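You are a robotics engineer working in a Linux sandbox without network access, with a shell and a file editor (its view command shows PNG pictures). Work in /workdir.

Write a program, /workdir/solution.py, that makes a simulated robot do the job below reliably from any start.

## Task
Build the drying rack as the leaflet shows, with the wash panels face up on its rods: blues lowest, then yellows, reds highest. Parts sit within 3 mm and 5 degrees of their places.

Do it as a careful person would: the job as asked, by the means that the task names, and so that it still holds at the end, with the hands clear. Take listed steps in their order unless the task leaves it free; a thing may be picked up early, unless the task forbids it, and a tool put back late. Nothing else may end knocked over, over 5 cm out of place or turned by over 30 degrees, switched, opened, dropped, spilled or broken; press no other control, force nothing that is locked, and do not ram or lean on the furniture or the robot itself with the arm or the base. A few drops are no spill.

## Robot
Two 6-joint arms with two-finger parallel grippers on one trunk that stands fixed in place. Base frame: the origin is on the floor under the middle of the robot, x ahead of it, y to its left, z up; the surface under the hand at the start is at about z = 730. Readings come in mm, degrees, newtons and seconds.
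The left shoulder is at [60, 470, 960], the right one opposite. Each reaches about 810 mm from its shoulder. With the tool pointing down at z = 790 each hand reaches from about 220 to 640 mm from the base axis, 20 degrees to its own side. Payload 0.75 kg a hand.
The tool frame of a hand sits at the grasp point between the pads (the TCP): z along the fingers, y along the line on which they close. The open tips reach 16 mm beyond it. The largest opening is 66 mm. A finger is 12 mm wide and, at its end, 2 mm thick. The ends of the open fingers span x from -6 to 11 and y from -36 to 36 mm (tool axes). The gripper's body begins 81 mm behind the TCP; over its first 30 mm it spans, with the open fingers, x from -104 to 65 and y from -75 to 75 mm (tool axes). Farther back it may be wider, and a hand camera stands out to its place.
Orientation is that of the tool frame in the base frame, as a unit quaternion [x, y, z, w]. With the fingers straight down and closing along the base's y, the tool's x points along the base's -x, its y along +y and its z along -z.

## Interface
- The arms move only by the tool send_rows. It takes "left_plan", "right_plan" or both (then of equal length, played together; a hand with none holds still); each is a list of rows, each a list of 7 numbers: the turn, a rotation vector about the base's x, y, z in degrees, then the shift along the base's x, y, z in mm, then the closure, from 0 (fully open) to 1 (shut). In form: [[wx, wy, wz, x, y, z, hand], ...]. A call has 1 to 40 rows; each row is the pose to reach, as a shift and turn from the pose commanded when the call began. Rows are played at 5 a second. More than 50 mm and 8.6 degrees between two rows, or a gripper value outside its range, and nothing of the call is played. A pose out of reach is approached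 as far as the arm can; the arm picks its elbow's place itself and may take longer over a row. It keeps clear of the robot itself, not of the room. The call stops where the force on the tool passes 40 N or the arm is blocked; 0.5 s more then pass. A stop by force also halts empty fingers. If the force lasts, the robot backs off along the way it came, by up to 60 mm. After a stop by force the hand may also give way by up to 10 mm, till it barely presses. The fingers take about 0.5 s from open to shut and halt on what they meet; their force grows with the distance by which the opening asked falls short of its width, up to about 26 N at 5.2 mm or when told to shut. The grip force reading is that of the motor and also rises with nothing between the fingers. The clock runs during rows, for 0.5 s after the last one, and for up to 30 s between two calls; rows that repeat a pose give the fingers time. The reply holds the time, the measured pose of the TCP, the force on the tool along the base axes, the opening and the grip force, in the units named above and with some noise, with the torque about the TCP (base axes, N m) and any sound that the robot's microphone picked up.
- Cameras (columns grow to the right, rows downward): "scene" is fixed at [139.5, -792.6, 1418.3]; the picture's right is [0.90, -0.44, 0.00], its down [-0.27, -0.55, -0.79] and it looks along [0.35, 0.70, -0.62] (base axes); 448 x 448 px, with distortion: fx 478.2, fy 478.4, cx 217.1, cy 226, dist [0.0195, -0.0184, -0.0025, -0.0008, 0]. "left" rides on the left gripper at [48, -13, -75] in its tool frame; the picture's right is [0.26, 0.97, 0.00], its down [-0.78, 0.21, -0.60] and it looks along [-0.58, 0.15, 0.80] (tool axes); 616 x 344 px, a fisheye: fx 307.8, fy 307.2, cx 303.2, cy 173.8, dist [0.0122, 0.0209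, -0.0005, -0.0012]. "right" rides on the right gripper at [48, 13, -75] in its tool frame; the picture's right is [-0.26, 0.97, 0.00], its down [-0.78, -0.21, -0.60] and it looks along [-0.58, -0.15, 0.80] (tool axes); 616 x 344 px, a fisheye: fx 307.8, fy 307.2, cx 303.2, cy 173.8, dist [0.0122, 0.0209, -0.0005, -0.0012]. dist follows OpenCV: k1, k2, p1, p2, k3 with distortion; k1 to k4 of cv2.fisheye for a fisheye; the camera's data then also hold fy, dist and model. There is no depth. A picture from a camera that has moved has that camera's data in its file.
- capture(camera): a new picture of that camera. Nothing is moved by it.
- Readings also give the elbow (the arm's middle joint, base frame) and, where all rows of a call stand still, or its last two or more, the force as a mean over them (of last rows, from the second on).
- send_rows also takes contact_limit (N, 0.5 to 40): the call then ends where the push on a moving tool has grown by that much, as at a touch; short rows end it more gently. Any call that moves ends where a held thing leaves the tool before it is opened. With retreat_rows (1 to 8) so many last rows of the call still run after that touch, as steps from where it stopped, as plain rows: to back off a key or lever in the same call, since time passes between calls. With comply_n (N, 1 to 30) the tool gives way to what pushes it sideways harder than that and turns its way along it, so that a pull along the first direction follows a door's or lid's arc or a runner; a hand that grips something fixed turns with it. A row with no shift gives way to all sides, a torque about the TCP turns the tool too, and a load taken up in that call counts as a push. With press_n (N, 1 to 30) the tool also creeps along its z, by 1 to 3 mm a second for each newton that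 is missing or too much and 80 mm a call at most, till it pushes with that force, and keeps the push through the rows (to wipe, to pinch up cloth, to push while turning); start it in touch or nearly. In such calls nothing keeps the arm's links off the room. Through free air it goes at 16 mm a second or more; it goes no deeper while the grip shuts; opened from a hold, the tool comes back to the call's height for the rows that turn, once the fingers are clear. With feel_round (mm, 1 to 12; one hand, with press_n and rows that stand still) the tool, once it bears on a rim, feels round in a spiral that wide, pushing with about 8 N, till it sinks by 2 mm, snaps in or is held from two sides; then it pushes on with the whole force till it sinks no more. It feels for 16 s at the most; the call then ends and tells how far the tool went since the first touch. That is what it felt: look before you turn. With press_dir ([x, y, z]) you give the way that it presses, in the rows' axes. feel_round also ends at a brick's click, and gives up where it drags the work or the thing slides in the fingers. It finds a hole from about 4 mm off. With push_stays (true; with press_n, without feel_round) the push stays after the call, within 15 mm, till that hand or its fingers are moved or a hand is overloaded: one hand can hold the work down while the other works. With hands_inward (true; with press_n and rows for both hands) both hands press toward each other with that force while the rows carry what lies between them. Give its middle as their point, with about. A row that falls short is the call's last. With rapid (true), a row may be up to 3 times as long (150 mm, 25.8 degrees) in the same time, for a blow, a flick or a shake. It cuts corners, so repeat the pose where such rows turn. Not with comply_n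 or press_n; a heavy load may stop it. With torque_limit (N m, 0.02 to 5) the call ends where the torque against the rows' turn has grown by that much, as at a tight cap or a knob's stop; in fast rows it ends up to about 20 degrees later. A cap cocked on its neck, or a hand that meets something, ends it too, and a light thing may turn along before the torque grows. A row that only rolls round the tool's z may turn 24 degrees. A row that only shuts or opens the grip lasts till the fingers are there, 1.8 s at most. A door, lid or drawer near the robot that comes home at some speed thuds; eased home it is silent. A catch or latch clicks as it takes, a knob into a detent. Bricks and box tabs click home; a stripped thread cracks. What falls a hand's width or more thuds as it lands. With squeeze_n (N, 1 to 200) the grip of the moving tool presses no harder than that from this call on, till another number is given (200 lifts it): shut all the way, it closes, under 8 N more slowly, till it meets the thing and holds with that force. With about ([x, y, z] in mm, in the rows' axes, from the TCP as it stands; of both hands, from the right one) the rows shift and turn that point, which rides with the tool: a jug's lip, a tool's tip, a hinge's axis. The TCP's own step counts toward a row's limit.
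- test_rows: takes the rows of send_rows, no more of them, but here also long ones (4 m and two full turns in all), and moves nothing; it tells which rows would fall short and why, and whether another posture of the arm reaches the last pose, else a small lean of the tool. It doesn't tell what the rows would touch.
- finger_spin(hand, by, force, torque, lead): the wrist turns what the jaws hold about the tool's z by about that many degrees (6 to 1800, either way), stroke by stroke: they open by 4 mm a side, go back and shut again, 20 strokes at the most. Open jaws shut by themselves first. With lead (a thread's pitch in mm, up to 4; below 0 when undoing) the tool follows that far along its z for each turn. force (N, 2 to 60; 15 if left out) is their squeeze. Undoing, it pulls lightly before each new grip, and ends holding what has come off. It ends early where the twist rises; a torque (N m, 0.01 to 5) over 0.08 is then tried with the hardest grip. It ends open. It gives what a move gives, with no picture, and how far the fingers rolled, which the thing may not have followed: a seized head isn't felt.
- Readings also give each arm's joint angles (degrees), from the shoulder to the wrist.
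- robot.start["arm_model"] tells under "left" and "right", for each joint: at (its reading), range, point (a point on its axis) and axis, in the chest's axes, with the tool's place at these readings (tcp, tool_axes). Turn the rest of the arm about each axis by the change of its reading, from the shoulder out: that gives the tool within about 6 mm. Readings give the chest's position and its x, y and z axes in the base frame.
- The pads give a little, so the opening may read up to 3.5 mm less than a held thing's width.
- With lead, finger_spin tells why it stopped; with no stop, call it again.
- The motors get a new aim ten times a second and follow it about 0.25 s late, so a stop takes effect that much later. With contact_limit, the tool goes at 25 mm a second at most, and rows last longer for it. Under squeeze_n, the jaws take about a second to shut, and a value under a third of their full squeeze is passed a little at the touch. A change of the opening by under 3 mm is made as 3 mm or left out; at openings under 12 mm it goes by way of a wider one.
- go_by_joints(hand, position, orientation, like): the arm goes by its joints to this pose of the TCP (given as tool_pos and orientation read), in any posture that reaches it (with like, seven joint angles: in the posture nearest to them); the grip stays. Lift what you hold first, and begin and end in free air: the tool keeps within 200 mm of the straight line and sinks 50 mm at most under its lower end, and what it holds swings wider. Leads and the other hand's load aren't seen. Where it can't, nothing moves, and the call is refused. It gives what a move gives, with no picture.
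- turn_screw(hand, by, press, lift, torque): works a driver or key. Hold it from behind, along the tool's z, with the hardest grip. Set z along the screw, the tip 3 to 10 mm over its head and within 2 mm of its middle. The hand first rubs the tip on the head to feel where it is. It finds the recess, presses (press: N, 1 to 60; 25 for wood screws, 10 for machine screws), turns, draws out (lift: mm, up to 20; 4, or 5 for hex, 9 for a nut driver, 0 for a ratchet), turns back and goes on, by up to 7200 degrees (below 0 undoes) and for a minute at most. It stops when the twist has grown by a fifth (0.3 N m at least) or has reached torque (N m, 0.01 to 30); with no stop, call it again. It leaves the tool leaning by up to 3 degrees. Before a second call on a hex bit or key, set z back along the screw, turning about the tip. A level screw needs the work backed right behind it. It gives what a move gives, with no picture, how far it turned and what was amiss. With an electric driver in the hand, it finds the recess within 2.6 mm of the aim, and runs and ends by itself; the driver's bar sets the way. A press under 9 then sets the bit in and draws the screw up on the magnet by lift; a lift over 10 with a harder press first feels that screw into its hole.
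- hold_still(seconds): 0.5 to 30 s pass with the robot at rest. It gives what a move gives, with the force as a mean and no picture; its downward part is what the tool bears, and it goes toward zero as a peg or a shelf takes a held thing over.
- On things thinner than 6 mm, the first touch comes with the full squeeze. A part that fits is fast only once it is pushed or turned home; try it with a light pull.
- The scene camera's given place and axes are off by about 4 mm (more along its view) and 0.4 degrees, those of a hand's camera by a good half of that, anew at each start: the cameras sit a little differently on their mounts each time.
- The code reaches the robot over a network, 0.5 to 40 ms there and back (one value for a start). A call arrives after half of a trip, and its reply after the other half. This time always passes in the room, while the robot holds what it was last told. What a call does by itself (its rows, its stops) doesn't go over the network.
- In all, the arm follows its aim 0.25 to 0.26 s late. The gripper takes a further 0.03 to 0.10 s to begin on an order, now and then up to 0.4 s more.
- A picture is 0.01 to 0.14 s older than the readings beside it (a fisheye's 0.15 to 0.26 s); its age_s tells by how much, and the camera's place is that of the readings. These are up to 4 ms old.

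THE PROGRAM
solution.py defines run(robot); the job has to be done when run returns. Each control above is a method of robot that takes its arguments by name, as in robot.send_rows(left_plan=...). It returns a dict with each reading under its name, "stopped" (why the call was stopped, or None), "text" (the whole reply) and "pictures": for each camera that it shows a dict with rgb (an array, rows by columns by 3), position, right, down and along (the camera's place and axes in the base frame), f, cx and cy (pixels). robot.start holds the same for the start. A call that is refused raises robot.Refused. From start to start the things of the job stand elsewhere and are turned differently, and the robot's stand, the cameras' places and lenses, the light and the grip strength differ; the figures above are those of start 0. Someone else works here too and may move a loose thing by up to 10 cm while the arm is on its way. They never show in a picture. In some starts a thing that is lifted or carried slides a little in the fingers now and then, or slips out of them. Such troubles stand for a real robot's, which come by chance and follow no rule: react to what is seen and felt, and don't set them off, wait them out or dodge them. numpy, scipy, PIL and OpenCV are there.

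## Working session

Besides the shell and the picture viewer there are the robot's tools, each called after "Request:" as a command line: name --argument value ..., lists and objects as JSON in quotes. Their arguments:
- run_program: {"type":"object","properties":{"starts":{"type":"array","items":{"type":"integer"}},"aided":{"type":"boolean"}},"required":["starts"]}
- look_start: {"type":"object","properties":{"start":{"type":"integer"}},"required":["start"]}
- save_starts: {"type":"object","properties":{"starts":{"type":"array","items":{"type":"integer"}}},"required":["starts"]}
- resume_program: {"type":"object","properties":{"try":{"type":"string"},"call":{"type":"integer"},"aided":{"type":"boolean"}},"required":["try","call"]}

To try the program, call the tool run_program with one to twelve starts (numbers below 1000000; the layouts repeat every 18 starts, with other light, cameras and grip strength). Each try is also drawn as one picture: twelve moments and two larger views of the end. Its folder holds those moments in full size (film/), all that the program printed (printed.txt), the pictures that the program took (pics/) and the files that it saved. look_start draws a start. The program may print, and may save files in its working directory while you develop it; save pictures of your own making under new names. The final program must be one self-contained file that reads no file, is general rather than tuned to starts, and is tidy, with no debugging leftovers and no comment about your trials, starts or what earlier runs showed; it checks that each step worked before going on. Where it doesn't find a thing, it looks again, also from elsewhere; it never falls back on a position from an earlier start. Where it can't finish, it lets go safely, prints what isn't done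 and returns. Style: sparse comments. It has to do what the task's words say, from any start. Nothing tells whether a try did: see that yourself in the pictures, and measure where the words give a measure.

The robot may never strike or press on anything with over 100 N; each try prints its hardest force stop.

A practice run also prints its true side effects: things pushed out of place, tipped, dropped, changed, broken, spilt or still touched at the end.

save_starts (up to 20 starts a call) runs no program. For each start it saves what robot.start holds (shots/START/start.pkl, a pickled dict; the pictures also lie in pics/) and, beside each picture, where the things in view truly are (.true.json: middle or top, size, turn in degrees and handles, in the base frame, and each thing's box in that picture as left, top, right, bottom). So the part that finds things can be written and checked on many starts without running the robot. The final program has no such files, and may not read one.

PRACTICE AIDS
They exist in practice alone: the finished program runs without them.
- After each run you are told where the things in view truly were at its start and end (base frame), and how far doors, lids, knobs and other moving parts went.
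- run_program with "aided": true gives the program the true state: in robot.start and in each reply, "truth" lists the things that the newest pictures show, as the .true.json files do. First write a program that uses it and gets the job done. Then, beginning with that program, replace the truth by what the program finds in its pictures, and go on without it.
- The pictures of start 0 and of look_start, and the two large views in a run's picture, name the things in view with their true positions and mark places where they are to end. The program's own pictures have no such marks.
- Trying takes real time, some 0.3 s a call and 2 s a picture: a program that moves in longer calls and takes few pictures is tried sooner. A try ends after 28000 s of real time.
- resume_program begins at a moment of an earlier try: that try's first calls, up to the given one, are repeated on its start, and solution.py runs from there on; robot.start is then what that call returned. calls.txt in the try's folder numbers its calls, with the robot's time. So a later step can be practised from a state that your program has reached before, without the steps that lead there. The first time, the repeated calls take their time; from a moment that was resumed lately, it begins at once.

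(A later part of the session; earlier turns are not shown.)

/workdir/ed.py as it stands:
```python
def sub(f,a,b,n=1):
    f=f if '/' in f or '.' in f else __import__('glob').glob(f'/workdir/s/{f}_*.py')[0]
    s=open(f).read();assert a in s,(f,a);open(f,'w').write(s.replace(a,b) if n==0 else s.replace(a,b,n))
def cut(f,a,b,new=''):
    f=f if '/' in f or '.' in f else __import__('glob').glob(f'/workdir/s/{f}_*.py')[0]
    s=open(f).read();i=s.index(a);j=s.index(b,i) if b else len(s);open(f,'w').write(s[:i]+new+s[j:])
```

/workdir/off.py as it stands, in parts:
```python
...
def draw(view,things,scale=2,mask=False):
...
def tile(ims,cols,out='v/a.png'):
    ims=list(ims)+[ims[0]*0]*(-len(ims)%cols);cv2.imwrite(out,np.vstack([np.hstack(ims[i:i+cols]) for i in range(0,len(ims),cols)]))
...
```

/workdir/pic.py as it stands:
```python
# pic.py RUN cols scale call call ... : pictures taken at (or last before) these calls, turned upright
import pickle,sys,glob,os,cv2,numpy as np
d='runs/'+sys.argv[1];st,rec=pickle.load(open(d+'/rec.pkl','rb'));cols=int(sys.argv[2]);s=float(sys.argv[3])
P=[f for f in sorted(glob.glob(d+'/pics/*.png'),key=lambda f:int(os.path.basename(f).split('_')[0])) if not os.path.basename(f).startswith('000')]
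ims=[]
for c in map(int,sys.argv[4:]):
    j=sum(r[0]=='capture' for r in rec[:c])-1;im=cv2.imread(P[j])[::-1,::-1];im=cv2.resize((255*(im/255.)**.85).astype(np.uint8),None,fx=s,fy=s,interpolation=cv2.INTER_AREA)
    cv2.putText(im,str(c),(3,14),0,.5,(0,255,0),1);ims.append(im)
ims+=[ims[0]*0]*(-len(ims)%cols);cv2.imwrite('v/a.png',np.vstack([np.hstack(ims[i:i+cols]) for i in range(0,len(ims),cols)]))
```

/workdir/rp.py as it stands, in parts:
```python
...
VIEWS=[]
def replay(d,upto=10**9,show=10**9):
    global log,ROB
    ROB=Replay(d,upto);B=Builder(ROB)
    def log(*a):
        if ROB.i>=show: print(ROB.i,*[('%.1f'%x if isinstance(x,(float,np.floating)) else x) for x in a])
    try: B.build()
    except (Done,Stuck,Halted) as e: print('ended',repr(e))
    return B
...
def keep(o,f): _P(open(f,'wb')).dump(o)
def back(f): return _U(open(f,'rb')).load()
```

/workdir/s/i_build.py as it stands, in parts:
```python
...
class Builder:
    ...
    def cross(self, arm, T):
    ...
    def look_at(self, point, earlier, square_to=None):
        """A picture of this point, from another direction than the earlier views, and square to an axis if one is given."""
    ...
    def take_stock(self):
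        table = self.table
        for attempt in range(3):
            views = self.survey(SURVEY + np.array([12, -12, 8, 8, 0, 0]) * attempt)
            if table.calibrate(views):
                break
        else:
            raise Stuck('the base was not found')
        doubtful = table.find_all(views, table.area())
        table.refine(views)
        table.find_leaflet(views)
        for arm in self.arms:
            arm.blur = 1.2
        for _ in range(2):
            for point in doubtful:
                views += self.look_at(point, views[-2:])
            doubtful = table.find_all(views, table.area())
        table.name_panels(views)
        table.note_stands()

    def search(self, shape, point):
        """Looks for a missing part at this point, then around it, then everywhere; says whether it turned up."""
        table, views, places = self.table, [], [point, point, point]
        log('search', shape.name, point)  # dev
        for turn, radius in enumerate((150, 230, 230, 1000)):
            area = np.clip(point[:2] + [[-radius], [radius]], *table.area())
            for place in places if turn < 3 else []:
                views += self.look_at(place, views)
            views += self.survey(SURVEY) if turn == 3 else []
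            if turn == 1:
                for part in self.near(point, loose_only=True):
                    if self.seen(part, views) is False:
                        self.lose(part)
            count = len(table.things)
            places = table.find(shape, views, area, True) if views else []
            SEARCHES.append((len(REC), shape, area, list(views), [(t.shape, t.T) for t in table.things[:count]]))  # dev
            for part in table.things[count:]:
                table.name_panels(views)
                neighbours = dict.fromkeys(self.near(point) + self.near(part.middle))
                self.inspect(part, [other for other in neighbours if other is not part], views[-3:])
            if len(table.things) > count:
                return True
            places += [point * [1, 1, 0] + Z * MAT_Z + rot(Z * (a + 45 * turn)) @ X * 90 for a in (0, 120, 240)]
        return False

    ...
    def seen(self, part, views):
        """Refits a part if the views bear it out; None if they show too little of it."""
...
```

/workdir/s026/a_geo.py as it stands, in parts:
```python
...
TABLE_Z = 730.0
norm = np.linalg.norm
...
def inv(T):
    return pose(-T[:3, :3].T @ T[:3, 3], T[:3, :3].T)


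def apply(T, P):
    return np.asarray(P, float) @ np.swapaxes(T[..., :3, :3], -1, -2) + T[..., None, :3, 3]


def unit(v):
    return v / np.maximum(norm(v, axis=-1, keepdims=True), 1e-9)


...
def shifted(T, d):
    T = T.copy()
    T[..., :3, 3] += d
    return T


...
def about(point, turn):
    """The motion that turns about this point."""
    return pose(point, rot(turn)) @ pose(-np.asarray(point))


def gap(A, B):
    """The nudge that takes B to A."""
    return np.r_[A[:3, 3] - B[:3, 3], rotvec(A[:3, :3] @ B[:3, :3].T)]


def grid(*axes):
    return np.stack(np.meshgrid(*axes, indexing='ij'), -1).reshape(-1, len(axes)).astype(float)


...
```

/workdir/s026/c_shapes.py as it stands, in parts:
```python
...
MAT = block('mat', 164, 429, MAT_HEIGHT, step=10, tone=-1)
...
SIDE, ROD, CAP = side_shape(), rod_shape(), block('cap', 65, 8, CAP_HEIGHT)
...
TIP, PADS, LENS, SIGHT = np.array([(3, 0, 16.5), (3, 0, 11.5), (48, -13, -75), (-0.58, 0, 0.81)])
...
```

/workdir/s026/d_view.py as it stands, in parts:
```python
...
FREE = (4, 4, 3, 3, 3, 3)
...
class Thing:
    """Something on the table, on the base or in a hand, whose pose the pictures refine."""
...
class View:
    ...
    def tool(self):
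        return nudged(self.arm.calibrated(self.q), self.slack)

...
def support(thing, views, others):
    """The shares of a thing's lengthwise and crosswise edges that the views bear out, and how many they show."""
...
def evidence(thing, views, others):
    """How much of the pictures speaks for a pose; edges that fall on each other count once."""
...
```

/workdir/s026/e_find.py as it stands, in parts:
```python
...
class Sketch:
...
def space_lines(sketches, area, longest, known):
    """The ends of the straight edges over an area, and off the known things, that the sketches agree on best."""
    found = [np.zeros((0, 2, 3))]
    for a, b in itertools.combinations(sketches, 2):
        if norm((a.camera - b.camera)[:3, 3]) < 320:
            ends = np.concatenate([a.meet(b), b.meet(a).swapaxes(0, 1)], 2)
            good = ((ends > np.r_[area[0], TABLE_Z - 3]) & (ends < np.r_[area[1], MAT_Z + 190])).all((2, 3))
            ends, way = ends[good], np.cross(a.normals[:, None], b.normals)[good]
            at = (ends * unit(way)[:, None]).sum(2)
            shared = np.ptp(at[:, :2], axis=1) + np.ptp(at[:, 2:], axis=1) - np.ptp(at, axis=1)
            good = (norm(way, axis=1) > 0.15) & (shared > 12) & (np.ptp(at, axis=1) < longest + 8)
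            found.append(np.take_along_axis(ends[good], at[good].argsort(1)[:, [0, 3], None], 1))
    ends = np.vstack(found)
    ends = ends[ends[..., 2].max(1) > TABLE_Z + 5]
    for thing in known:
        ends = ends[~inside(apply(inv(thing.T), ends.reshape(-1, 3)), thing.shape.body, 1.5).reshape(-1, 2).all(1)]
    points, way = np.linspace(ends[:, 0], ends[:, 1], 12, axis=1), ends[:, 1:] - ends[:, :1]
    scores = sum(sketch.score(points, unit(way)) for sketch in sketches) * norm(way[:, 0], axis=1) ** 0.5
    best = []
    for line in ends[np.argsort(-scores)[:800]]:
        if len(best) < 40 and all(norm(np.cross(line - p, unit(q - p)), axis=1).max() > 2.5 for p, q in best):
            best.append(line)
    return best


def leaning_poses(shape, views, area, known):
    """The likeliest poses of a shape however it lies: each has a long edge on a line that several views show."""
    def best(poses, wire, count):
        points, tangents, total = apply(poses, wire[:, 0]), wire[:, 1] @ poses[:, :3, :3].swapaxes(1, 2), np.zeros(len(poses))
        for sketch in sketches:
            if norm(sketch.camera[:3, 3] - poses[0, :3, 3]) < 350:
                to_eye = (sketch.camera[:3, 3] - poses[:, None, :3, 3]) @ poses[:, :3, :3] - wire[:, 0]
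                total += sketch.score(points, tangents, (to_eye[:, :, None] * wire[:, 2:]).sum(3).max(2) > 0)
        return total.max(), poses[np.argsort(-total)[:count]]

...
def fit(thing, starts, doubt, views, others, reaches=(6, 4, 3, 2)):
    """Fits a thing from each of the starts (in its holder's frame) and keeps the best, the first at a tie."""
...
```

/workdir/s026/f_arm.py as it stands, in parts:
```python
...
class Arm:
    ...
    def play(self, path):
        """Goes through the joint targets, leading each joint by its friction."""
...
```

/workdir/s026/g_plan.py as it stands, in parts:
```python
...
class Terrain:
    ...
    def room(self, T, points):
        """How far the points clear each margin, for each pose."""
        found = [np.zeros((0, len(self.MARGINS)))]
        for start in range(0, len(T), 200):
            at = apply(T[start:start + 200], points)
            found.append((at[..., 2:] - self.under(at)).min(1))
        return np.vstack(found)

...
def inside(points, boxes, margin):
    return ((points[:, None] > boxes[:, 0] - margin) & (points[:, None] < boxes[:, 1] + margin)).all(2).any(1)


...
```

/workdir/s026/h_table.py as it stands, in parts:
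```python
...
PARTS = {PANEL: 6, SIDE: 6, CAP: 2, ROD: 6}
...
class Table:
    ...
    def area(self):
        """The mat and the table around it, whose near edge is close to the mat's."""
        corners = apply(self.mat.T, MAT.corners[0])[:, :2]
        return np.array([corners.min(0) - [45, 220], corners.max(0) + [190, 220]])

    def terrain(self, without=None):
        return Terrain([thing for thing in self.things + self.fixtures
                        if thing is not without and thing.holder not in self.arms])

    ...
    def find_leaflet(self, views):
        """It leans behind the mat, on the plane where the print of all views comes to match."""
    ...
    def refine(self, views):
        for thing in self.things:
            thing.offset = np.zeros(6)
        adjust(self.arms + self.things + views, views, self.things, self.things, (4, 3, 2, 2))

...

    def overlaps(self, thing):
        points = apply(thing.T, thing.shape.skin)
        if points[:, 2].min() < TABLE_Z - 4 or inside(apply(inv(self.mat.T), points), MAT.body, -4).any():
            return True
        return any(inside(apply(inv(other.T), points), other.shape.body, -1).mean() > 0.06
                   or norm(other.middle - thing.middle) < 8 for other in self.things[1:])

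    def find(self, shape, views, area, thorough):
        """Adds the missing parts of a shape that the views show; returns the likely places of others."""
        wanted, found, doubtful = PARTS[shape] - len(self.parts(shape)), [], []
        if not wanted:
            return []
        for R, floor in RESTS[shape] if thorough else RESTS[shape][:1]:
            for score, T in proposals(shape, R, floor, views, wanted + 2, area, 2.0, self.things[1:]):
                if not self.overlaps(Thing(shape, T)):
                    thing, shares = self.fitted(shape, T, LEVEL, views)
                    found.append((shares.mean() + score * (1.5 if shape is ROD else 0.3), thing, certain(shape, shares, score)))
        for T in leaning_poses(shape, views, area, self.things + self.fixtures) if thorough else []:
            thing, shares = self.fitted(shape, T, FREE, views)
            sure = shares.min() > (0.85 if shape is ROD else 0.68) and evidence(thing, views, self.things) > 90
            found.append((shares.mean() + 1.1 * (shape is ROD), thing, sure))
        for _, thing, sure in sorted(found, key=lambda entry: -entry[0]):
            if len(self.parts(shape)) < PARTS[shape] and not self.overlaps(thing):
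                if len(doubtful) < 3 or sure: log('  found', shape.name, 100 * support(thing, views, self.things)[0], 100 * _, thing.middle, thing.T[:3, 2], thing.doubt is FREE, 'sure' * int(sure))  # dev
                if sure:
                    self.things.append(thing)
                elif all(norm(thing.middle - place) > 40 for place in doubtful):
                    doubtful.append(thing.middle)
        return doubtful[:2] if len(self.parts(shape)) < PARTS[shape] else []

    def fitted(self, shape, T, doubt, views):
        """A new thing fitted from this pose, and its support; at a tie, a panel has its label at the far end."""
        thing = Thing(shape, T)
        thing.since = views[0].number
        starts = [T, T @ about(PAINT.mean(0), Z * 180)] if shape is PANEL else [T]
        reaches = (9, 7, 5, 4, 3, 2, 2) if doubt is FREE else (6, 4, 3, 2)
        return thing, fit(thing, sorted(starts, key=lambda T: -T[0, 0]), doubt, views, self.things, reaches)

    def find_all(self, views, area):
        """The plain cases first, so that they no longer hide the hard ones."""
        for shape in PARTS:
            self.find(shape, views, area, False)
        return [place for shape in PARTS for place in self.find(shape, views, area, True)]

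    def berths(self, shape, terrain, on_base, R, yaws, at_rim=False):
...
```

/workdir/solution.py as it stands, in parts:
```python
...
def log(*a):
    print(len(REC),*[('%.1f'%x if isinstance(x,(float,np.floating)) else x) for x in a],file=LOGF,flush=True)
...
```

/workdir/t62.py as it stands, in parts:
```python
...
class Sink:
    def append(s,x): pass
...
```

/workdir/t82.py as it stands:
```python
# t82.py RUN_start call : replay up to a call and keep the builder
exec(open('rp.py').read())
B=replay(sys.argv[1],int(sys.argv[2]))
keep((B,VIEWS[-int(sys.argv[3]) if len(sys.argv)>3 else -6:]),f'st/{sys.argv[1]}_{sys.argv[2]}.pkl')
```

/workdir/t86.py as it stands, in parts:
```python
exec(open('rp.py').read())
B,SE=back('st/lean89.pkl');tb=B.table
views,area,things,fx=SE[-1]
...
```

```bash
cd /workdir && export OMP_NUM_THREADS=1 && cat > e15.py <<'EOF'
from ed import *
sub('e', """    best = []
    for line in ends[np.argsort(-scores)[:800]]:
        if len(best) < 40 and all(norm(np.cross(line - p, unit(q - p)), axis=1).max() > 2.5 for p, q in best):
            best.append(line)
    return best
""", """    best = []
    while len(best) < 40 and scores.max(initial=0) > 0:
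        best.append(ends[scores.argmax()])
        p, q = best[-1]
        scores *= norm(np.cross(ends - p, unit(q - p)), axis=2).max(1) > 2.5
        scores *= np.where(norm(ends.mean(1) - (p + q) / 2, axis=1) < 60, 0.85, 1)
    return best
""")
sub('h', """    def overlaps(self, thing):
        points = apply(thing.T, thing.shape.skin)
        if points[:, 2].min() < TABLE_Z - 4 or inside(apply(inv(self.mat.T), points), MAT.body, -4).any():
            return True
        return any(inside(apply(inv(other.T), points), other.shape.body, -1).mean() > 0.06
                   or norm(other.middle - thing.middle) < 8 for other in self.things[1:])
""", """    def impossible(self, thing):
        \"\"\"Whether a thing would float, or be sunk into something else.\"\"\"
        def share_in(other, depth):
            return inside(apply(inv(other.T), points), other.shape.body, -depth).mean()

        points = apply(thing.T, thing.shape.skin)
        return (points[:, 2].min() < TABLE_Z - 4 or share_in(self.mat, 4) > 0
                or any(share_in(other, 1) > 0.06 or norm(other.middle - thing.middle) < 8 for other in self.things[1:])
                or any(share_in(other, 1) > 0.5 for other in self.fixtures)
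                or self.terrain().room(thing.T[None], thing.shape.skin)[0, 0] > 13)
""")
sub('h', "if not self.overlaps(Thing(shape, T)):", "if not self.impossible(Thing(shape, T)):")
sub('h', "and not self.overlaps(thing):", "and not self.impossible(thing):")
sub('h', """        for T in leaning_poses(shape, views, area, self.things + self.fixtures) if thorough else []:
            thing, shares = self.fitted(shape, T, FREE, views)
            sure = shares.min() > (0.85 if shape is ROD else 0.68) and evidence(thing, views, self.things) > 90
""", """        nearly = [thing.T for _, thing, sure in sorted(found, key=lambda entry: -entry[0])[:3] if not sure]
        for T in nearly + leaning_poses(shape, views, area, self.things + self.fixtures) if thorough else []:
            thing, shares = self.fitted(shape, T, FREE, views)
            weight = evidence(thing, views, self.things)
            sure = weight > 90 and shares.min() > (0.85 if shape is ROD else 0.52 if weight > 200 and shares.mean() > 0.6 else 0.68)
""")
sub('h', """    def find_all(self, views, area):
        \"\"\"The plain cases first, so that they no longer hide the hard ones.\"\"\"
        for shape in PARTS:
            self.find(shape, views, area, False)
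        return [place for shape in PARTS for place in self.find(shape, views, area, True)]
""", """    def find_all(self, views, thorough):
        return [place for shape in PARTS for place in self.find(shape, views, self.area(), thorough)]
""")
sub('i', """        doubtful = table.find_all(views, table.area())
        table.refine(views)
        table.find_leaflet(views)
        for arm in self.arms:
            arm.blur = 1.2
        for _ in range(2):
            for point in doubtful:
                views += self.look_at(point, views[-2:])
            doubtful = table.find_all(views, table.area())
""", """        table.find_all(views, False)
        table.refine(views)
        table.find_leaflet(views)
        for arm in self.arms:
            arm.blur = 1.2
        table.find_all(views, False)
        for _ in range(3):
            for point in table.find_all(views, True):
                views += self.look_at(point, views[-2:])
""")
sub('i', """            count = len(table.things)
            places = table.find(shape, views, area, True) if views else []
            SEARCHES.append((len(REC), shape, area, list(views), [(t.shape, t.T) for t in table.things[:count]]))  # dev
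            for part in table.things[count:]:
""", """            count = len(table.things)
            places = table.find(shape, views, area, True) if views else []
            SEARCHES.append((len(REC), shape, area, list(views), [(t.shape, t.T) for t in table.things[:count]]))  # dev
            found = table.things[count:]
            for part in found:
""")
sub('i', """            if len(table.things) > count:
                return True
""", """            if any(part in table.things for part in found):
                return True
""")
EOF
python e15.py && cat t80.py t79.py; cat /tmp/rep.log; ls st | tail -12
```

```text
exec(open('off.py').read())
for r in [int(a) for a in sys.argv[1:]]:
    arms,views,truth=load(r);tb=Table(arms);QUIET=True;t0=time.time();tb.calibrate(views);t1=time.time()
    d=tb.find_all(views,tb.area())
    print(r,'%.0f+%.0fs'%(t1-t0,time.time()-t1),[len(tb.parts(s)) for s in PARTS],*np.round(d),*[t.shape.name+str(t.middle)+str(t.T[:3,2])+str(100*support(t,views,tb.things)[0]) for t in tb.things[2:] if t.doubt is FREE],[round(t.T[0,0],1) for t in tb.parts(PANEL)],flush=True)
exec(open('rp.py').read())
for f in sys.argv[1:]:
    B,shape,where,views=back(f);tb=B.table;area=where if np.ndim(where)==2 else np.clip(where[:2]+[[-150],[150]],*tb.area())
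    QUIET=True;n=len(tb.things);t0=time.time();d=tb.find(shape,views,area,True)
    print(f[3:-4],shape.name,len(views),'%.0fs'%(time.time()-t0),*[(str(t.middle)+str(t.T[:3,2])+str(100*support(t,views,tb.things)[0])+' lines'*(t.doubt is FREE)) for t in tb.things[n:]],*np.round(d))
lean89.pkl
s020_start37_919.pkl
s020_start44_265.pkl
s020_start45_627.pkl
s020_start50_375.pkl
s022_start45_64.pkl
s022_start51_583.pkl
v025_73.pkl
v45.pkl
views_022_start44.pkl
views_022_start45.pkl
views_022_start49.pkl
```

```bash
cd /workdir && export OMP_NUM_THREADS=1 && cat > e16.py <<'EOF'
from ed import *
sub('i', """        table.find_all(views, False)
        for _ in range(3):
            for point in table.find_all(views, True):
                views += self.look_at(point, views[-2:])
""", """        table.find_all(views, False)
        doubtful = []
        for _ in range(3):
            for point in doubtful:
                views += self.look_at(point, views[-2:])
            doubtful = table.find_all(views, True)
""")
EOF
python e16.py && sed -i 's/d=tb.find_all(views,tb.area())/tb.find_all(views,False);tb.refine(views);tb.find_leaflet(views);tb.find_all(views,False);d=tb.find_all(views,True)/' t80.py && cat > t85.py <<'EOF'
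exec(open('rp.py').read())
B,SE=back('st/lean89.pkl');tb=B.table
for views,area,things,fx in SE:
    tb.things=list(things);t0=time.time()
    print(len(views),tb.find(SIDE,views,area,True),time.time()-t0)
EOF
python t85.py; ls st | grep -E '^(f0|s0)' | tr '\n' ' '
```

```text
  found side [72.8 88.3] 92.6 [618.2 298.1 748. ] [-0. -0.  1.] False sure
  found side [87.4 78.4] 82.9 [506.  456.5 755.6] [0.  0.2 1. ] True sure
24 [] 22.704633951187134
  found side [54.8 70.9] 62.8 [505.6 457.6 755.6] [0.  0.1 1. ] True sure
26 [] 24.99499535560608
  found side [56.5 69.2] 62.9 [505.4 457.7 755.8] [0.  0.1 1. ] True sure
28 [] 25.56883406639099
f024_start57_730.pkl f024_start57_742.pkl f024_start59_1005.pkl f024_start59_1018.pkl f024_start59_1266.pkl f024_start59_1286.pkl f024_start59_1330.pkl f024_start59_1344.pkl f024_start59_1580.pkl f024_start59_960.pkl f024_start59_975.pkl f024_start59_987.pkl f024_start63_714.pkl f024_start65_1075.pkl f024_start65_1100.pkl f024_start65_1241.pkl f024_start65_651.pkl f024_start65_750.pkl f024_start65_771.pkl s020_start37_919.pkl s020_start44_265.pkl s020_start45_627.pkl s020_start50_375.pkl s022_start45_64.pkl s022_start51_583.pkl 
```

```bash
cd /workdir && export OMP_NUM_THREADS=1 && cat > e17.py <<'EOF'
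from ed import *
sub('h', """        nearly = [thing.T for _, thing, sure in sorted(found, key=lambda entry: -entry[0])[:3] if not sure]
""", """        nearly = [thing.T @ about(shape.high * Z, X * roll) for _, thing, sure in sorted(found, key=lambda entry: -entry[0])[:3]
                  for roll in (-9, 9) if not sure]
""")
EOF
python e17.py && python t85.py; (timeout 550 python t79.py st/f024_start57_730.pkl st/f024_start59_{1005,1266,1330,1580,960}.pkl st/f024_start63_714.pkl st/f024_start65_{1075,1241,651,750}.pkl st/s020_start{37_919,44_265,45_627,50_375}.pkl st/s022_start{45_64,51_583}.pkl | cut -c1-150); cat /tmp/rep.log
```

```text
  found side [72.8 88.3] 92.6 [618.2 298.1 748. ] [-0. -0.  1.] False sure
  found side [88.1 78.4] 83.3 [506.1 456.4 755.6] [0.  0.2 1. ] True sure
24 [] 22.5303213596344
  found side [87.  78.5] 82.7 [506.  456.5 755.7] [0.  0.2 1. ] True sure
26 [] 25.531636953353882
  found side [87.5 81.3] 84.4 [506.  456.3 756. ] [-0.   0.2  1. ] True sure
28 [] 27.0052273273468
f024_start57_730 cap 3 4s [672. -68. 861.] [684.   5. 941.]
f024_start59_1005 cap 3 3s [332.7  -8.  750. ][-0.  1.  0.][77.9 80.8]
f024_start59_1266 cap 3 4s [344.5  70.7 750.1][ 0.3 -0.9  0. ][75.  77.1]
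f024_start59_1330 cap 3 4s [503.7  41.6 887.3][ 0.  1. -0.][81.8 81.2] lines
f024_start59_1580 panel 8 15s [413.1 -34.5 789.8][-0.8 -0.1  0.6][79.9 89.4] lines [507. -80. 870.] [636.  18. 737.]
f024_start59_960 cap 3 4s [643.  22. 747.] [614. 117. 738.]
f024_start63_714 cap 3 3s [426.4 172.5 751. ][-0. -0.  1.][66.4 75.5]
f024_start65_1075 cap 3 2s [517.1 303.3 750. ][-0.  1. -0.][90.  87.2]
f024_start65_1241 cap 3 4s [512.6 159.5 750. ][-0.  1. -0.][93.  96.1]
f024_start65_651 cap 3 4s [506.3  83.2 874.9][ 0.  -1.  -0.1][81.4 97.1] lines
f024_start65_750 cap 3 3s [515.9 218.8 750. ][0.5 0.9 0. ][89.6 75. ]
s020_start37_919 rod 3 2s [435.2 189.3 745.7][ 0.2 -0.   1. ][113.4 116.5] lines
s020_start44_265 panel 8 15s [569.7  37.6 782.8][0.3 0.1 0.9][78.5 81.1] lines
s020_start45_627 side 8 10s [ 352.8 -123.6  783.4][ 0.3 -0.9  0.2][93.2 80.5] lines
s020_start50_375 rod 3 2s [465.  344.8 753.5][ 0. -0.  1.][116.4 128.2]
s022_start45_64 side 3 4s [451.7 351.5 760. ][ 0. -0.  1.][92.5 81. ]
s022_start51_583 panel 8 14s [491.  115.7 776.3][-0.6 -0.   0.8][90.7 89.8] lines
```

```bash
cd /workdir && export OMP_NUM_THREADS=1; ls st | grep -E '^(h0|026)' | tr '\n' ' '; cat t62.py | head -30; cat > t87.py <<'EOF'
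exec(open('rp.py').read())
rows=collections.defaultdict(list)
for f in sorted(glob.glob('st/h024_start*.pkl')):
    for i,m,v,S,res in back(f):
        p=m.part
        if p.shape is not ROD: continue
        p.holder=m.arm;m.arm.q=v.q;m.arm.slack=v.slack
        p.local=m.held
        down,doubt=m.play()
        s0=support(p,[v],[p])
        sh=fit(p,[m.held],doubt,[v],[p],(4,3,2))
        ends=np.outer([-106,0,106],X)
        d=(apply(v.tool()@p.local,ends)-apply(v.tool()@m.held,ends))[:,2]
        rows[0].append(d)
        if np.abs(d).max()>2.5 or sh[0]<.7: print(f[-6:-4],i,d,(100*s0[0]).round(),(100*sh).round(),s0[1],m.grasp.contact[0,3])
d=np.array(rows[0]);print(len(d),d.mean(0),d.std(0),np.percentile(np.abs(d).max(1),[50,75,90,95]))
EOF
python t87.py
```

```text
026_start75_208.pkl 026_start82_9999.pkl h024_start57.pkl h024_start58.pkl h024_start59.pkl h024_start63.pkl h024_start64.pkl h024_start65.pkl # t62.py RUN_startK : in-hand states, and states after each search
exec(open('rp.py').read())
import copy
d=sys.argv[1];H=[]
def snap(tb):
    out=[]
    for t in tb.things:
        c=copy.copy(t)
        if isinstance(t.holder,Thing): c.local,c.holder=t.T,None
        out.append(c)
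    return out
_m=Builder.measure_load
def measure_load(self,move,view):
    S=snap(self.table);m=copy.copy(move);m.part=S[self.table.things.index(move.part)];m.arm=copy.copy(move.arm)
    v=copy.copy(view);v.arm=m.arm;m.part.holder=m.arm;m.arm.load=m.part
    _m(self,move,view)
    H.append((ROB.i,m,v,S,move.part.local))
Builder.measure_load=measure_load
_f=Table.find
def find(tb,shape,views,area,rests,leaning):
    if ROB.i>60 and leaning and (shape is not ROD) and (shape is CAP or len(views)>3) and len(views)<12: keep((B0[0],shape,area,list(views)),'st/f%s_%d.pkl'%(d,ROB.i))
    return _f(tb,shape,views,area,rests,leaning)
Table.find=find
B0=[];_i=Builder.__init__
def init(s,r): _i(s,r);B0.append(s)
Builder.__init__=init
class Sink:
    def append(s,x): pass
VIEWS=Sink()
replay(d,int(sys.argv[2]) if len(sys.argv)>2 else 10**9)
57 321 [ 3.3  1.6 -0. ] [108.  50.] [116.  50.] [15.  0.] 0.0
57 387 [ 0.9 -0.9 -2.6] [105.  50.] [106.  50.] [18.  0.] -25.0
57 561 [ 3.6  1.6 -0.4] [104.  50.] [121.  50.] [13.  0.] -25.0
57 583 [-3.4 -1.9 -0.4] [125.  50.] [125.  50.] [17.  0.] 25.0
57 585 [-3.2 -1.8 -0.4] [61. 50.] [118.  50.] [17.  0.] 25.0
57 610 [ 2.6  0.5 -1.6] [92. 50.] [125.  50.] [18.  0.] -25.0
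58 253 [3.3 2.1 0.8] [100.  50.] [124.  50.] [15.  0.] 25.0
58 278 [-2.   0.7  3.5] [126.  50.] [126.  50.] [22.  0.] -25.0
58 483 [2.7 2.4 2.1] [114.  50.] [120.  50.] [21.  0.] -25.0
58 716 [4.3 2.3 0.2] [94. 50.] [118.  50.] [19.  0.] -25.0
58 787 [-3.8 -2.3 -0.8] [124.  50.] [124.  50.] [16.  0.] 25.0
58 789 [-2.9 -1.5 -0.2] [65. 50.] [65. 50.] [16.  0.] 25.0
58 814 [1.8 2.1 2.5] [105.  50.] [120.  50.] [23.  0.] -25.0
58 817 [-3.  1.  5.] [122.  50.] [126.  50.] [24.  0.] -25.0
59 140 [3.1 1.7 0.2] [123.  50.] [123.  50.] [14.  0.] 0.0
59 142 [-3.  -1.2  0.5] [115.  50.] [124.  50.] [14.  0.] 0.0
63 164 [2.7 1.5 0.3] [117.  50.] [117.  50.] [16.  0.] 0.0
63 308 [3.5 2.4 1.3] [118.  50.] [125.  50.] [18.  0.] -25.0
63 352 [2.9 1.9 1. ] [118.  50.] [118.  50.] [17.  0.] 0.0
63 516 [3. 2. 1.] [118.  50.] [125.  50.] [18.  0.] 0.0
63 519 [-2.9  0.3  3.5] [58. 50.] [95. 50.] [25.  0.] 0.0
63 544 [3.6 2.2 0.9] [125.  50.] [125.  50.] [18.  0.] 0.0
64 108 [3.4 2.3 1.1] [109.  50.] [117.  50.] [16.  0.] 0.0
64 129 [3.9 2.2 0.5] [96. 50.] [124.  50.] [17.  0.] 0.0
64 285 [4.5 2.7 1. ] [47. 50.] [115.  50.] [17.  0.] 0.0
64 334 [4.9 2.8 0.8] [87. 50.] [118.  50.] [16.  0.] 0.0
64 527 [3.2 2.3 1.4] [112.  50.] [117.  50.] [18.  0.] 0.0
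64 553 [4.  2.4 0.8] [78. 50.] [118.  50.] [18.  0.] 0.0
65 150 [3.8 3.4 2.9] [53. 50.] [125.  50.] [15.  0.] 0.0
65 152 [2.6 2.5 2.4] [116.  50.] [111.  50.] [15.  0.] 0.0
65 179 [2.7 2.  1.3] [124.  50.] [123.  50.] [15.  0.] 0.0
65 181 [ 2.7  1.2 -0.3] [116.  50.] [108.  50.] [15.  0.] 0.0
65 325 [3.4 2.6 1.7] [100.  50.] [117.  50.] [15.  0.] 0.0
65 349 [4.3 3.3 2.3] [68. 50.] [125.  50.] [17.  0.] 0.0
65 526 [3.2 2.3 1.4] [100.  50.] [124.  50.] [15.  0.] -25.0
65 550 [4.  2.9 1.8] [72. 50.] [118.  50.] [16.  0.] 0.0
65 552 [2.7 1.5 0.3] [108.  50.] [116.  50.] [15.  0.] 0.0
92 [1.2 0.9 0.6] [2.  1.2 1.2] [2.2 3.1 3.8 4.1]
```

```bash
cd /workdir && cat > t88.py <<'EOF'
import re,glob,sys,numpy as np,collections
R=collections.defaultdict(list)
for f in sorted(glob.glob('runs/%s_start*/log.txt'%sys.argv[1])):
    prev=None;kind='?'
    for l in open(f):
        if ' gripped ' in l: prev=None;w=float(l.split()[2]);kind='P' if w>46 else 'L' if w>25 else 'S'
        if ' in hand ' in l:
            a=[np.array(x.split(),float) for x in re.findall(r'\[([^\]]*)\]',l)]
            g=a[2]
            if prev is not None:
                d=abs(g[2]-prev[2])+np.radians(abs(np.hypot(*g[3:5])-np.hypot(*prev[3:5])))*60
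                R[kind].append(d)
                if d>2.5: print(f[5:16],l.split()[0],kind,'%.1f'%d,prev,g,a[0])
            prev=g
for k,v in R.items(): print(k,len(v),np.percentile(v,[50,75,90,95]).round(1))
EOF
python t88.py 026 | cut -c1-170
```

```text
026_start74 298 S 2.8 [-0.9  0.5  0.4  0.3  1.5  0.6] [ 0.4  0.  -1.3 -0.3  0.4 -0.1] [81.8 74.5]
026_start78 508 P 3.4 [ 0.1  0.5 -0.2  0.1  0.1 -0. ] [-0.   0.7 -2.7 -0.2  1.  -0. ] [76.9 77.8]
026_start78 789 S 3.0 [ 0.5 -0.4  2.  -1.3 -0.2  0.2] [ 0.4  0.6  0.3 -0.  -0.1  0.5] [83.3 95.5]
026_start79 218 S 2.9 [-1.3  0.9  2.3  0.8  2.1  0.8] [-0.7  0.8  1.   0.3  0.7  0.3] [77.1 64.4]
026_start79 406 S 3.4 [-0.7  1.3  1.8  1.3  1.  -0.5] [ 0.5 -0.2 -0.3  0.1  0.4 -0. ] [69.6 83.3]
026_start81 680 S 3.1 [0. 0. 0. 0. 0. 0.] [ 0.3  0.2 -1.8 -0.1 -1.2 -0.4] [84.4 94.7]
026_start82 414 S 7.6 [  2.9   0.2  -7.7   1.5 -10.7   0. ] [  5.2   0.1 -12.8   1.  -13.2   0.1] [84.6 41.5]
026_start82 614 L 2.7 [ 0.3 -0.3  1.3 -0.  -0.   0.3] [ 1.2  0.6 -1.2  0.2 -0.1  0.1] [98.1 80. ]
026_start82 633 S 6.7 [ 0.3  0.3  0.6 -0.1 -0.  -0. ] [-1.2  0.5 -2.6  0.   3.4  0.2] [87.8 80. ]
026_start82 795 S 4.5 [0. 0. 0. 0. 0. 0.] [-0.7  0.1 -3.2 -0.  -1.2  0.2] [93.9 90. ]
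026_start84 321 S 7.2 [-0.1 -0.6  0.9 -0.1  0.2  0.1] [-1.5 -0.1 -1.9 -0.1  4.4 -0.2] [82.5 87.5]
026_start85 353 S 2.8 [-1.   0.9  0.7  0.8  1.6  1.1] [ 0.6 -0.  -0.8 -0.4  0.3 -0. ] [85.7 84.9]
026_start89 279 S 2.8 [-0.4  0.5  0.1  0.6  0.4  0.3] [-0.6  1.   1.5  1.2  1.7  0.4] [85.4 74. ]
S 123 [0.7 1.1 2.2 3. ]
P 95 [0.3 0.5 0.7 0.9]
L 3 [1.4 2.  2.5 2.6]
```

```bash
cd /workdir && awk '$1>=388 && $1<=404' runs/026_start82/log.txt | cut -c1-130 | sed -E 's/ +/ /g' | grep -v -E 'look|seen'; python pic.py 026_start82 3 1.0 $(grep capture runs/026_start82/calls.txt | awk '$1>=396 && $1<=426 {printf "%s ", $1}')
```

```text
388 placed [ 0.2 -0.2 0.4 -0.1 -0.1 0.2]
388 plan the left side, 90 mm up 4.4 True left from [477.5 459.8 760. ] grasp [ 3. 0. 34.5 0. 0. 0. ] 38
392 settle [-3.1 1. -2. -0.1 0.4 0.5]
393 settle [ 1.1 -0.4 0.6 0.1 -0. 0. ]
394 down [ 0.5 -0.8 0.7 0. 0.1 0.1]
395 gripped 14.9 [ 1.2 -0.7 1.6 0.2 0.1 0.2]
397 in hand [66.7 56.6] [34. 51.] [ 4.1 0.2 -7.9 1.3 -10.1 0.1]
397 scan 4.5 -2.5 [69.4 52.8]
397 to True 0.2 [456.4 192.4 831.6]
399 in hand [72.2 54.7] [34. 51.] [ 2.9 0.2 -7.7 1.5 -10.7 0. ]
399 to True 0.2 [455.9 192.3 831.6]
401 settle [ 2.7 3.5 -1.6 0.2 -0. 0.5]
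402 settle [-1.1 -0.8 0.3 0. -0. -0.1]
403 settle [-1.1 -0.4 2.2 -0.1 -0. 0. ]
404 settle [ 0. -0.8 -0.2 -0.1 -0.1 -0.2]
```

View /workdir/v/a.png

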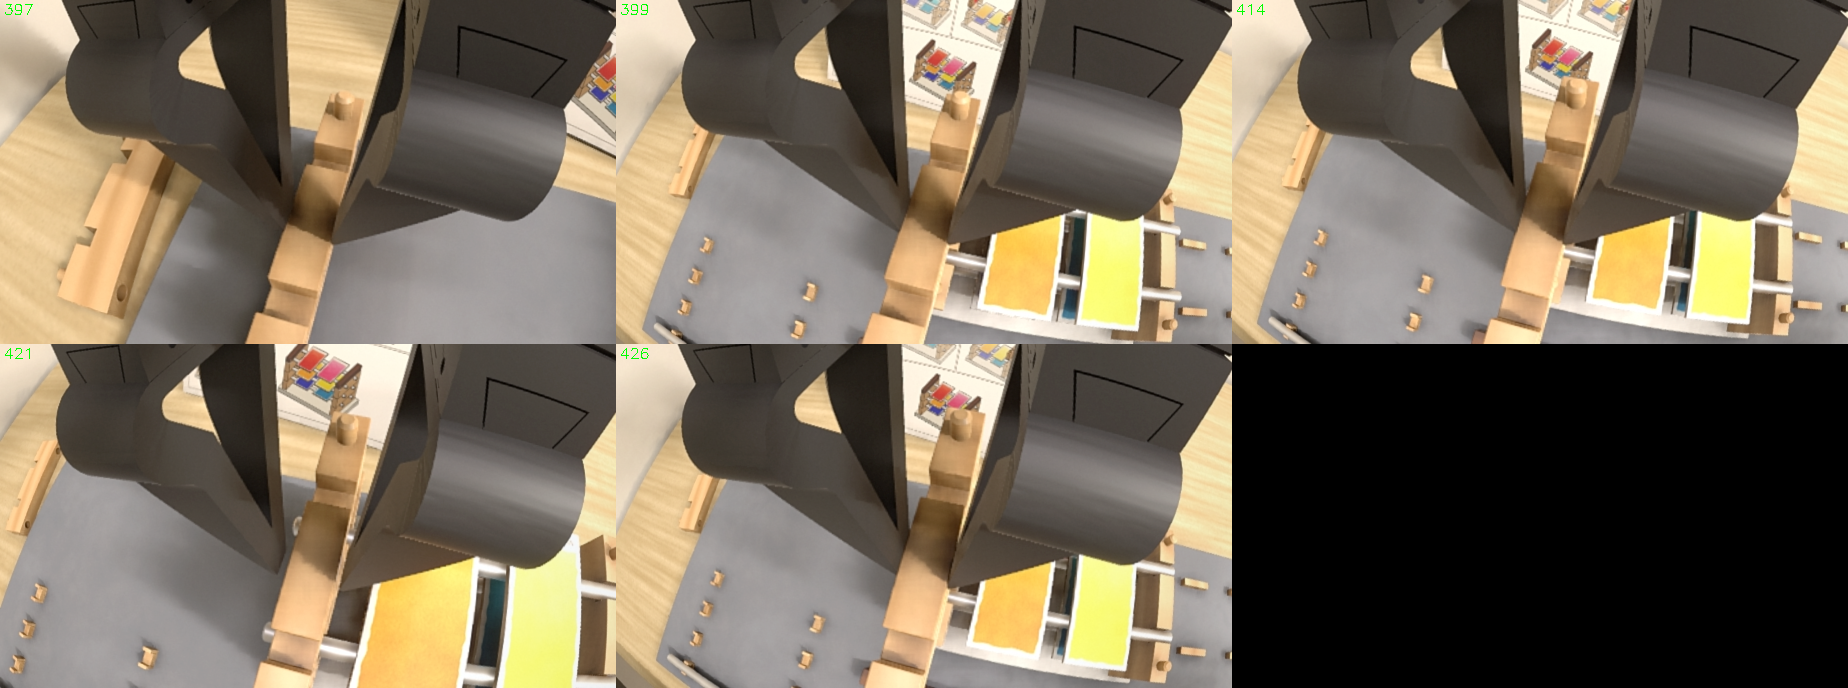

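```bash
cd /workdir && export OMP_NUM_THREADS=1; cat > t62.py <<'EOF'
# t62.py RUN_startK [upto]: in-hand states
exec(open('rp.py').read())
import copy
d=sys.argv[1];H=[]
def snap(tb):
    out=[]
    for t in tb.things:
        c=copy.copy(t)
        if isinstance(t.holder,Thing): c.local,c.holder=t.T,None
        out.append(c)
    return out
_m=Builder.measure_load
def measure_load(self,move,view):
    S=snap(self.table);m=copy.copy(move);m.part=S[self.table.things.index(move.part)];m.arm=copy.copy(move.arm)
    v=copy.copy(view);v.arm=m.arm;m.part.holder=m.arm;m.arm.load=m.part
    r=_m(self,move,view)
    H.append((ROB.i,m,v,S,move.part.local));return r
Builder.measure_load=measure_load
B=replay(d,int(sys.argv[2]) if len(sys.argv)>2 else 10**9)
keep(H,'st/h%s.pkl'%d)
keep((B,VIEWS[-16:]),'st/%s_9999.pkl'%d)
EOF
pkill -f t82.py; pkill -f "for s in"; sleep 1; pkill -f t82.py; sleep 1; pkill -f t82.py; ps aux | grep t82 | head -3; (SRC=s026 python t62.py 026_start82 > /tmp/a.log 2>&1; SRC=s026 python t62.py 026_start79 >> /tmp/a.log 2>&1 ) & (SRC=s026 python t62.py 026_start84 > /tmp/b.log 2>&1; SRC=s026 python t62.py 026_start78 >> /tmp/b.log 2>&1) & sleep 420; ls st | grep 026; cat /tmp/a.log /tmp/b.log
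```

```text
agent    12863  0.0  0.0   4320  2656 ?        S    03:27   0:00 grep t82
026_start75_208.pkl
026_start82_9999.pkl
026_start84_9999.pkl
h026_start82.pkl
h026_start84.pkl
```

```bash
cd /workdir && export OMP_NUM_THREADS=1 && cat > t89.py <<'EOF'
# t89.py h-file:call ... : exhaustive in-hand search in the pad plane
exec(open('rp.py').read())
ims=[]
for a in sys.argv[1:]:
    f,c=a.split(':');i,m,v,S,res=[h for h in back(f'st/h{f}.pkl') if h[0]>=int(c)][0]
    p=m.part;down,doubt=m.play(3);R=[]
    for dx,drop,pitch in grid((-6,-3,0,3,6),(0,3,6,9),(0,-4,4,-8,8,-12,12)):
        sh=fit(p,[shifted(about(PADS,Y*pitch)@m.held,down*drop+X*dx)],doubt*.5,[v],S,(4,3,2))
        R.append((evidence(p,[v],S),(100*sh).round(),gap(v.tool()@p.local,v.tool()@m.held).round(1),p.local))
    R.sort(key=lambda r:-r[0]);print(a,p.shape.name);seen=[]
    for r in R:
        if len(seen)<3 and all(norm(r[2]-s)>2.5 for s in seen): seen.append(r[2]);print('  ',*r[:3])
    p.local=m.held;print('   nominal',evidence(p,[v],S),(100*support(p,[v],S)[0]).round())
    p.local=res;print('   used',evidence(p,[v],S),(100*support(p,[v],S)[0]).round(),gap(v.tool()@p.local,v.tool()@m.held).round(1))
    p.local=R[0][3];ims.append(draw(v,[p],2,True)[100:,400:900].copy())
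tile(ims,4)
EOF
python t89.py 026_start82:397 026_start82:399 026_start82:414 026_start82:426 026_start82:633 026_start82:795 026_start84:321
```

```text
026_start82:397 side
   32.0 [74. 55.] [-10.8   0.1  -7.8   0.1  12.   -0.1]
   30.0 [74. 54.] [-5.9  0.2 -9.   0.2  7.7  0.1]
   29.0 [79. 50.] [-5.7  0.1 -6.2  0.2  8.2  0. ]
   nominal -8.5 [45. 17.]
   used 30.0 [67. 57.] [  4.1   0.2  -7.9   1.3 -10.1   0.1]
026_start82:399 side
   35.0 [69. 63.] [-8.6  0.1 -5.4  0.1  7.1 -0. ]
   26.5 [64. 52.] [  1.2   0.  -10.1   0.1   3.6  -0.1]
   26.5 [53. 61.] [-2.2  0.  -5.8  0.  -0.1 -0.2]
   nominal -6.0 [44. 22.]
   used 29.0 [72. 55.] [  2.9   0.2  -7.7   1.5 -10.7   0. ]
026_start82:414 side
   32.5 [77. 57.] [-2.  -0.  -5.9 -0.  -4.3 -0.3]
   24.5 [62. 50.] [-6.9  0.1 -1.5  0.2  3.7  0.1]
   24.0 [59. 46.] [  2.    0.1  -2.6   0.  -12.7   0.3]
   nominal -3.0 [47. 26.]
   used 31.0 [85. 42.] [  5.2   0.1 -12.8   1.  -13.2   0.1]
026_start82:426 side
   53.5 [64. 80.] [0.  0.4 0.7 0.3 0.  0.4]
   41.5 [49. 81.] [ 1.3  0.3 -1.1  0.3 -2.   0.5]
   35.5 [67. 56.] [-3.1  0.2  1.2  0.3  5.   0.2]
   nominal 7.5 [18. 63.]
   used 65.0 [80. 88.] [0.  0.7 0.7 0.6 0.1 0.5]
026_start82:633 side
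   50.5 [83. 77.] [-1.7  0.4 -2.2  0.1  3.6  0.3]
   37.5 [79. 56.] [-3.3  0.1 -1.2  0.   0.7 -0.3]
   32.0 [85. 41.] [ 5.  -0.  -1.1  0.1  0.  -0.5]
   nominal 21.5 [50. 57.]
   used 52.5 [88. 80.] [-1.2  0.5 -2.6  0.   3.4  0.2]
026_start82:795 cap
   43.0 [94. 90.] [-1.   0.2 -2.9 -0.  -1.1  0.2]
   39.5 [94. 85.] [-1.8 -0.5 -4.6  0.   1.9 -0.5]
   28.0 [97. 59.] [ 7.4 -0.3 -3.9  0.   1.7 -0.2]
   nominal -13.5 [ 6. 25.]
   used 43.0 [94. 90.] [-0.7  0.1 -3.2 -0.  -1.2  0.2]
026_start84:321 side
   50.0 [78. 91.] [-1.1 -0.1 -2.1  0.   4.2 -0.2]
   36.0 [72. 67.] [ 2.6 -0.3 -3.7  0.2  4.  -0.3]
   29.5 [60. 63.] [ 0.4 -0.1  0.5 -0.   0.4 -0.1]
   nominal 2.0 [48. 21.]
   used 50.5 [82. 88.] [-1.5 -0.1 -1.9 -0.1  4.4 -0.2]
```

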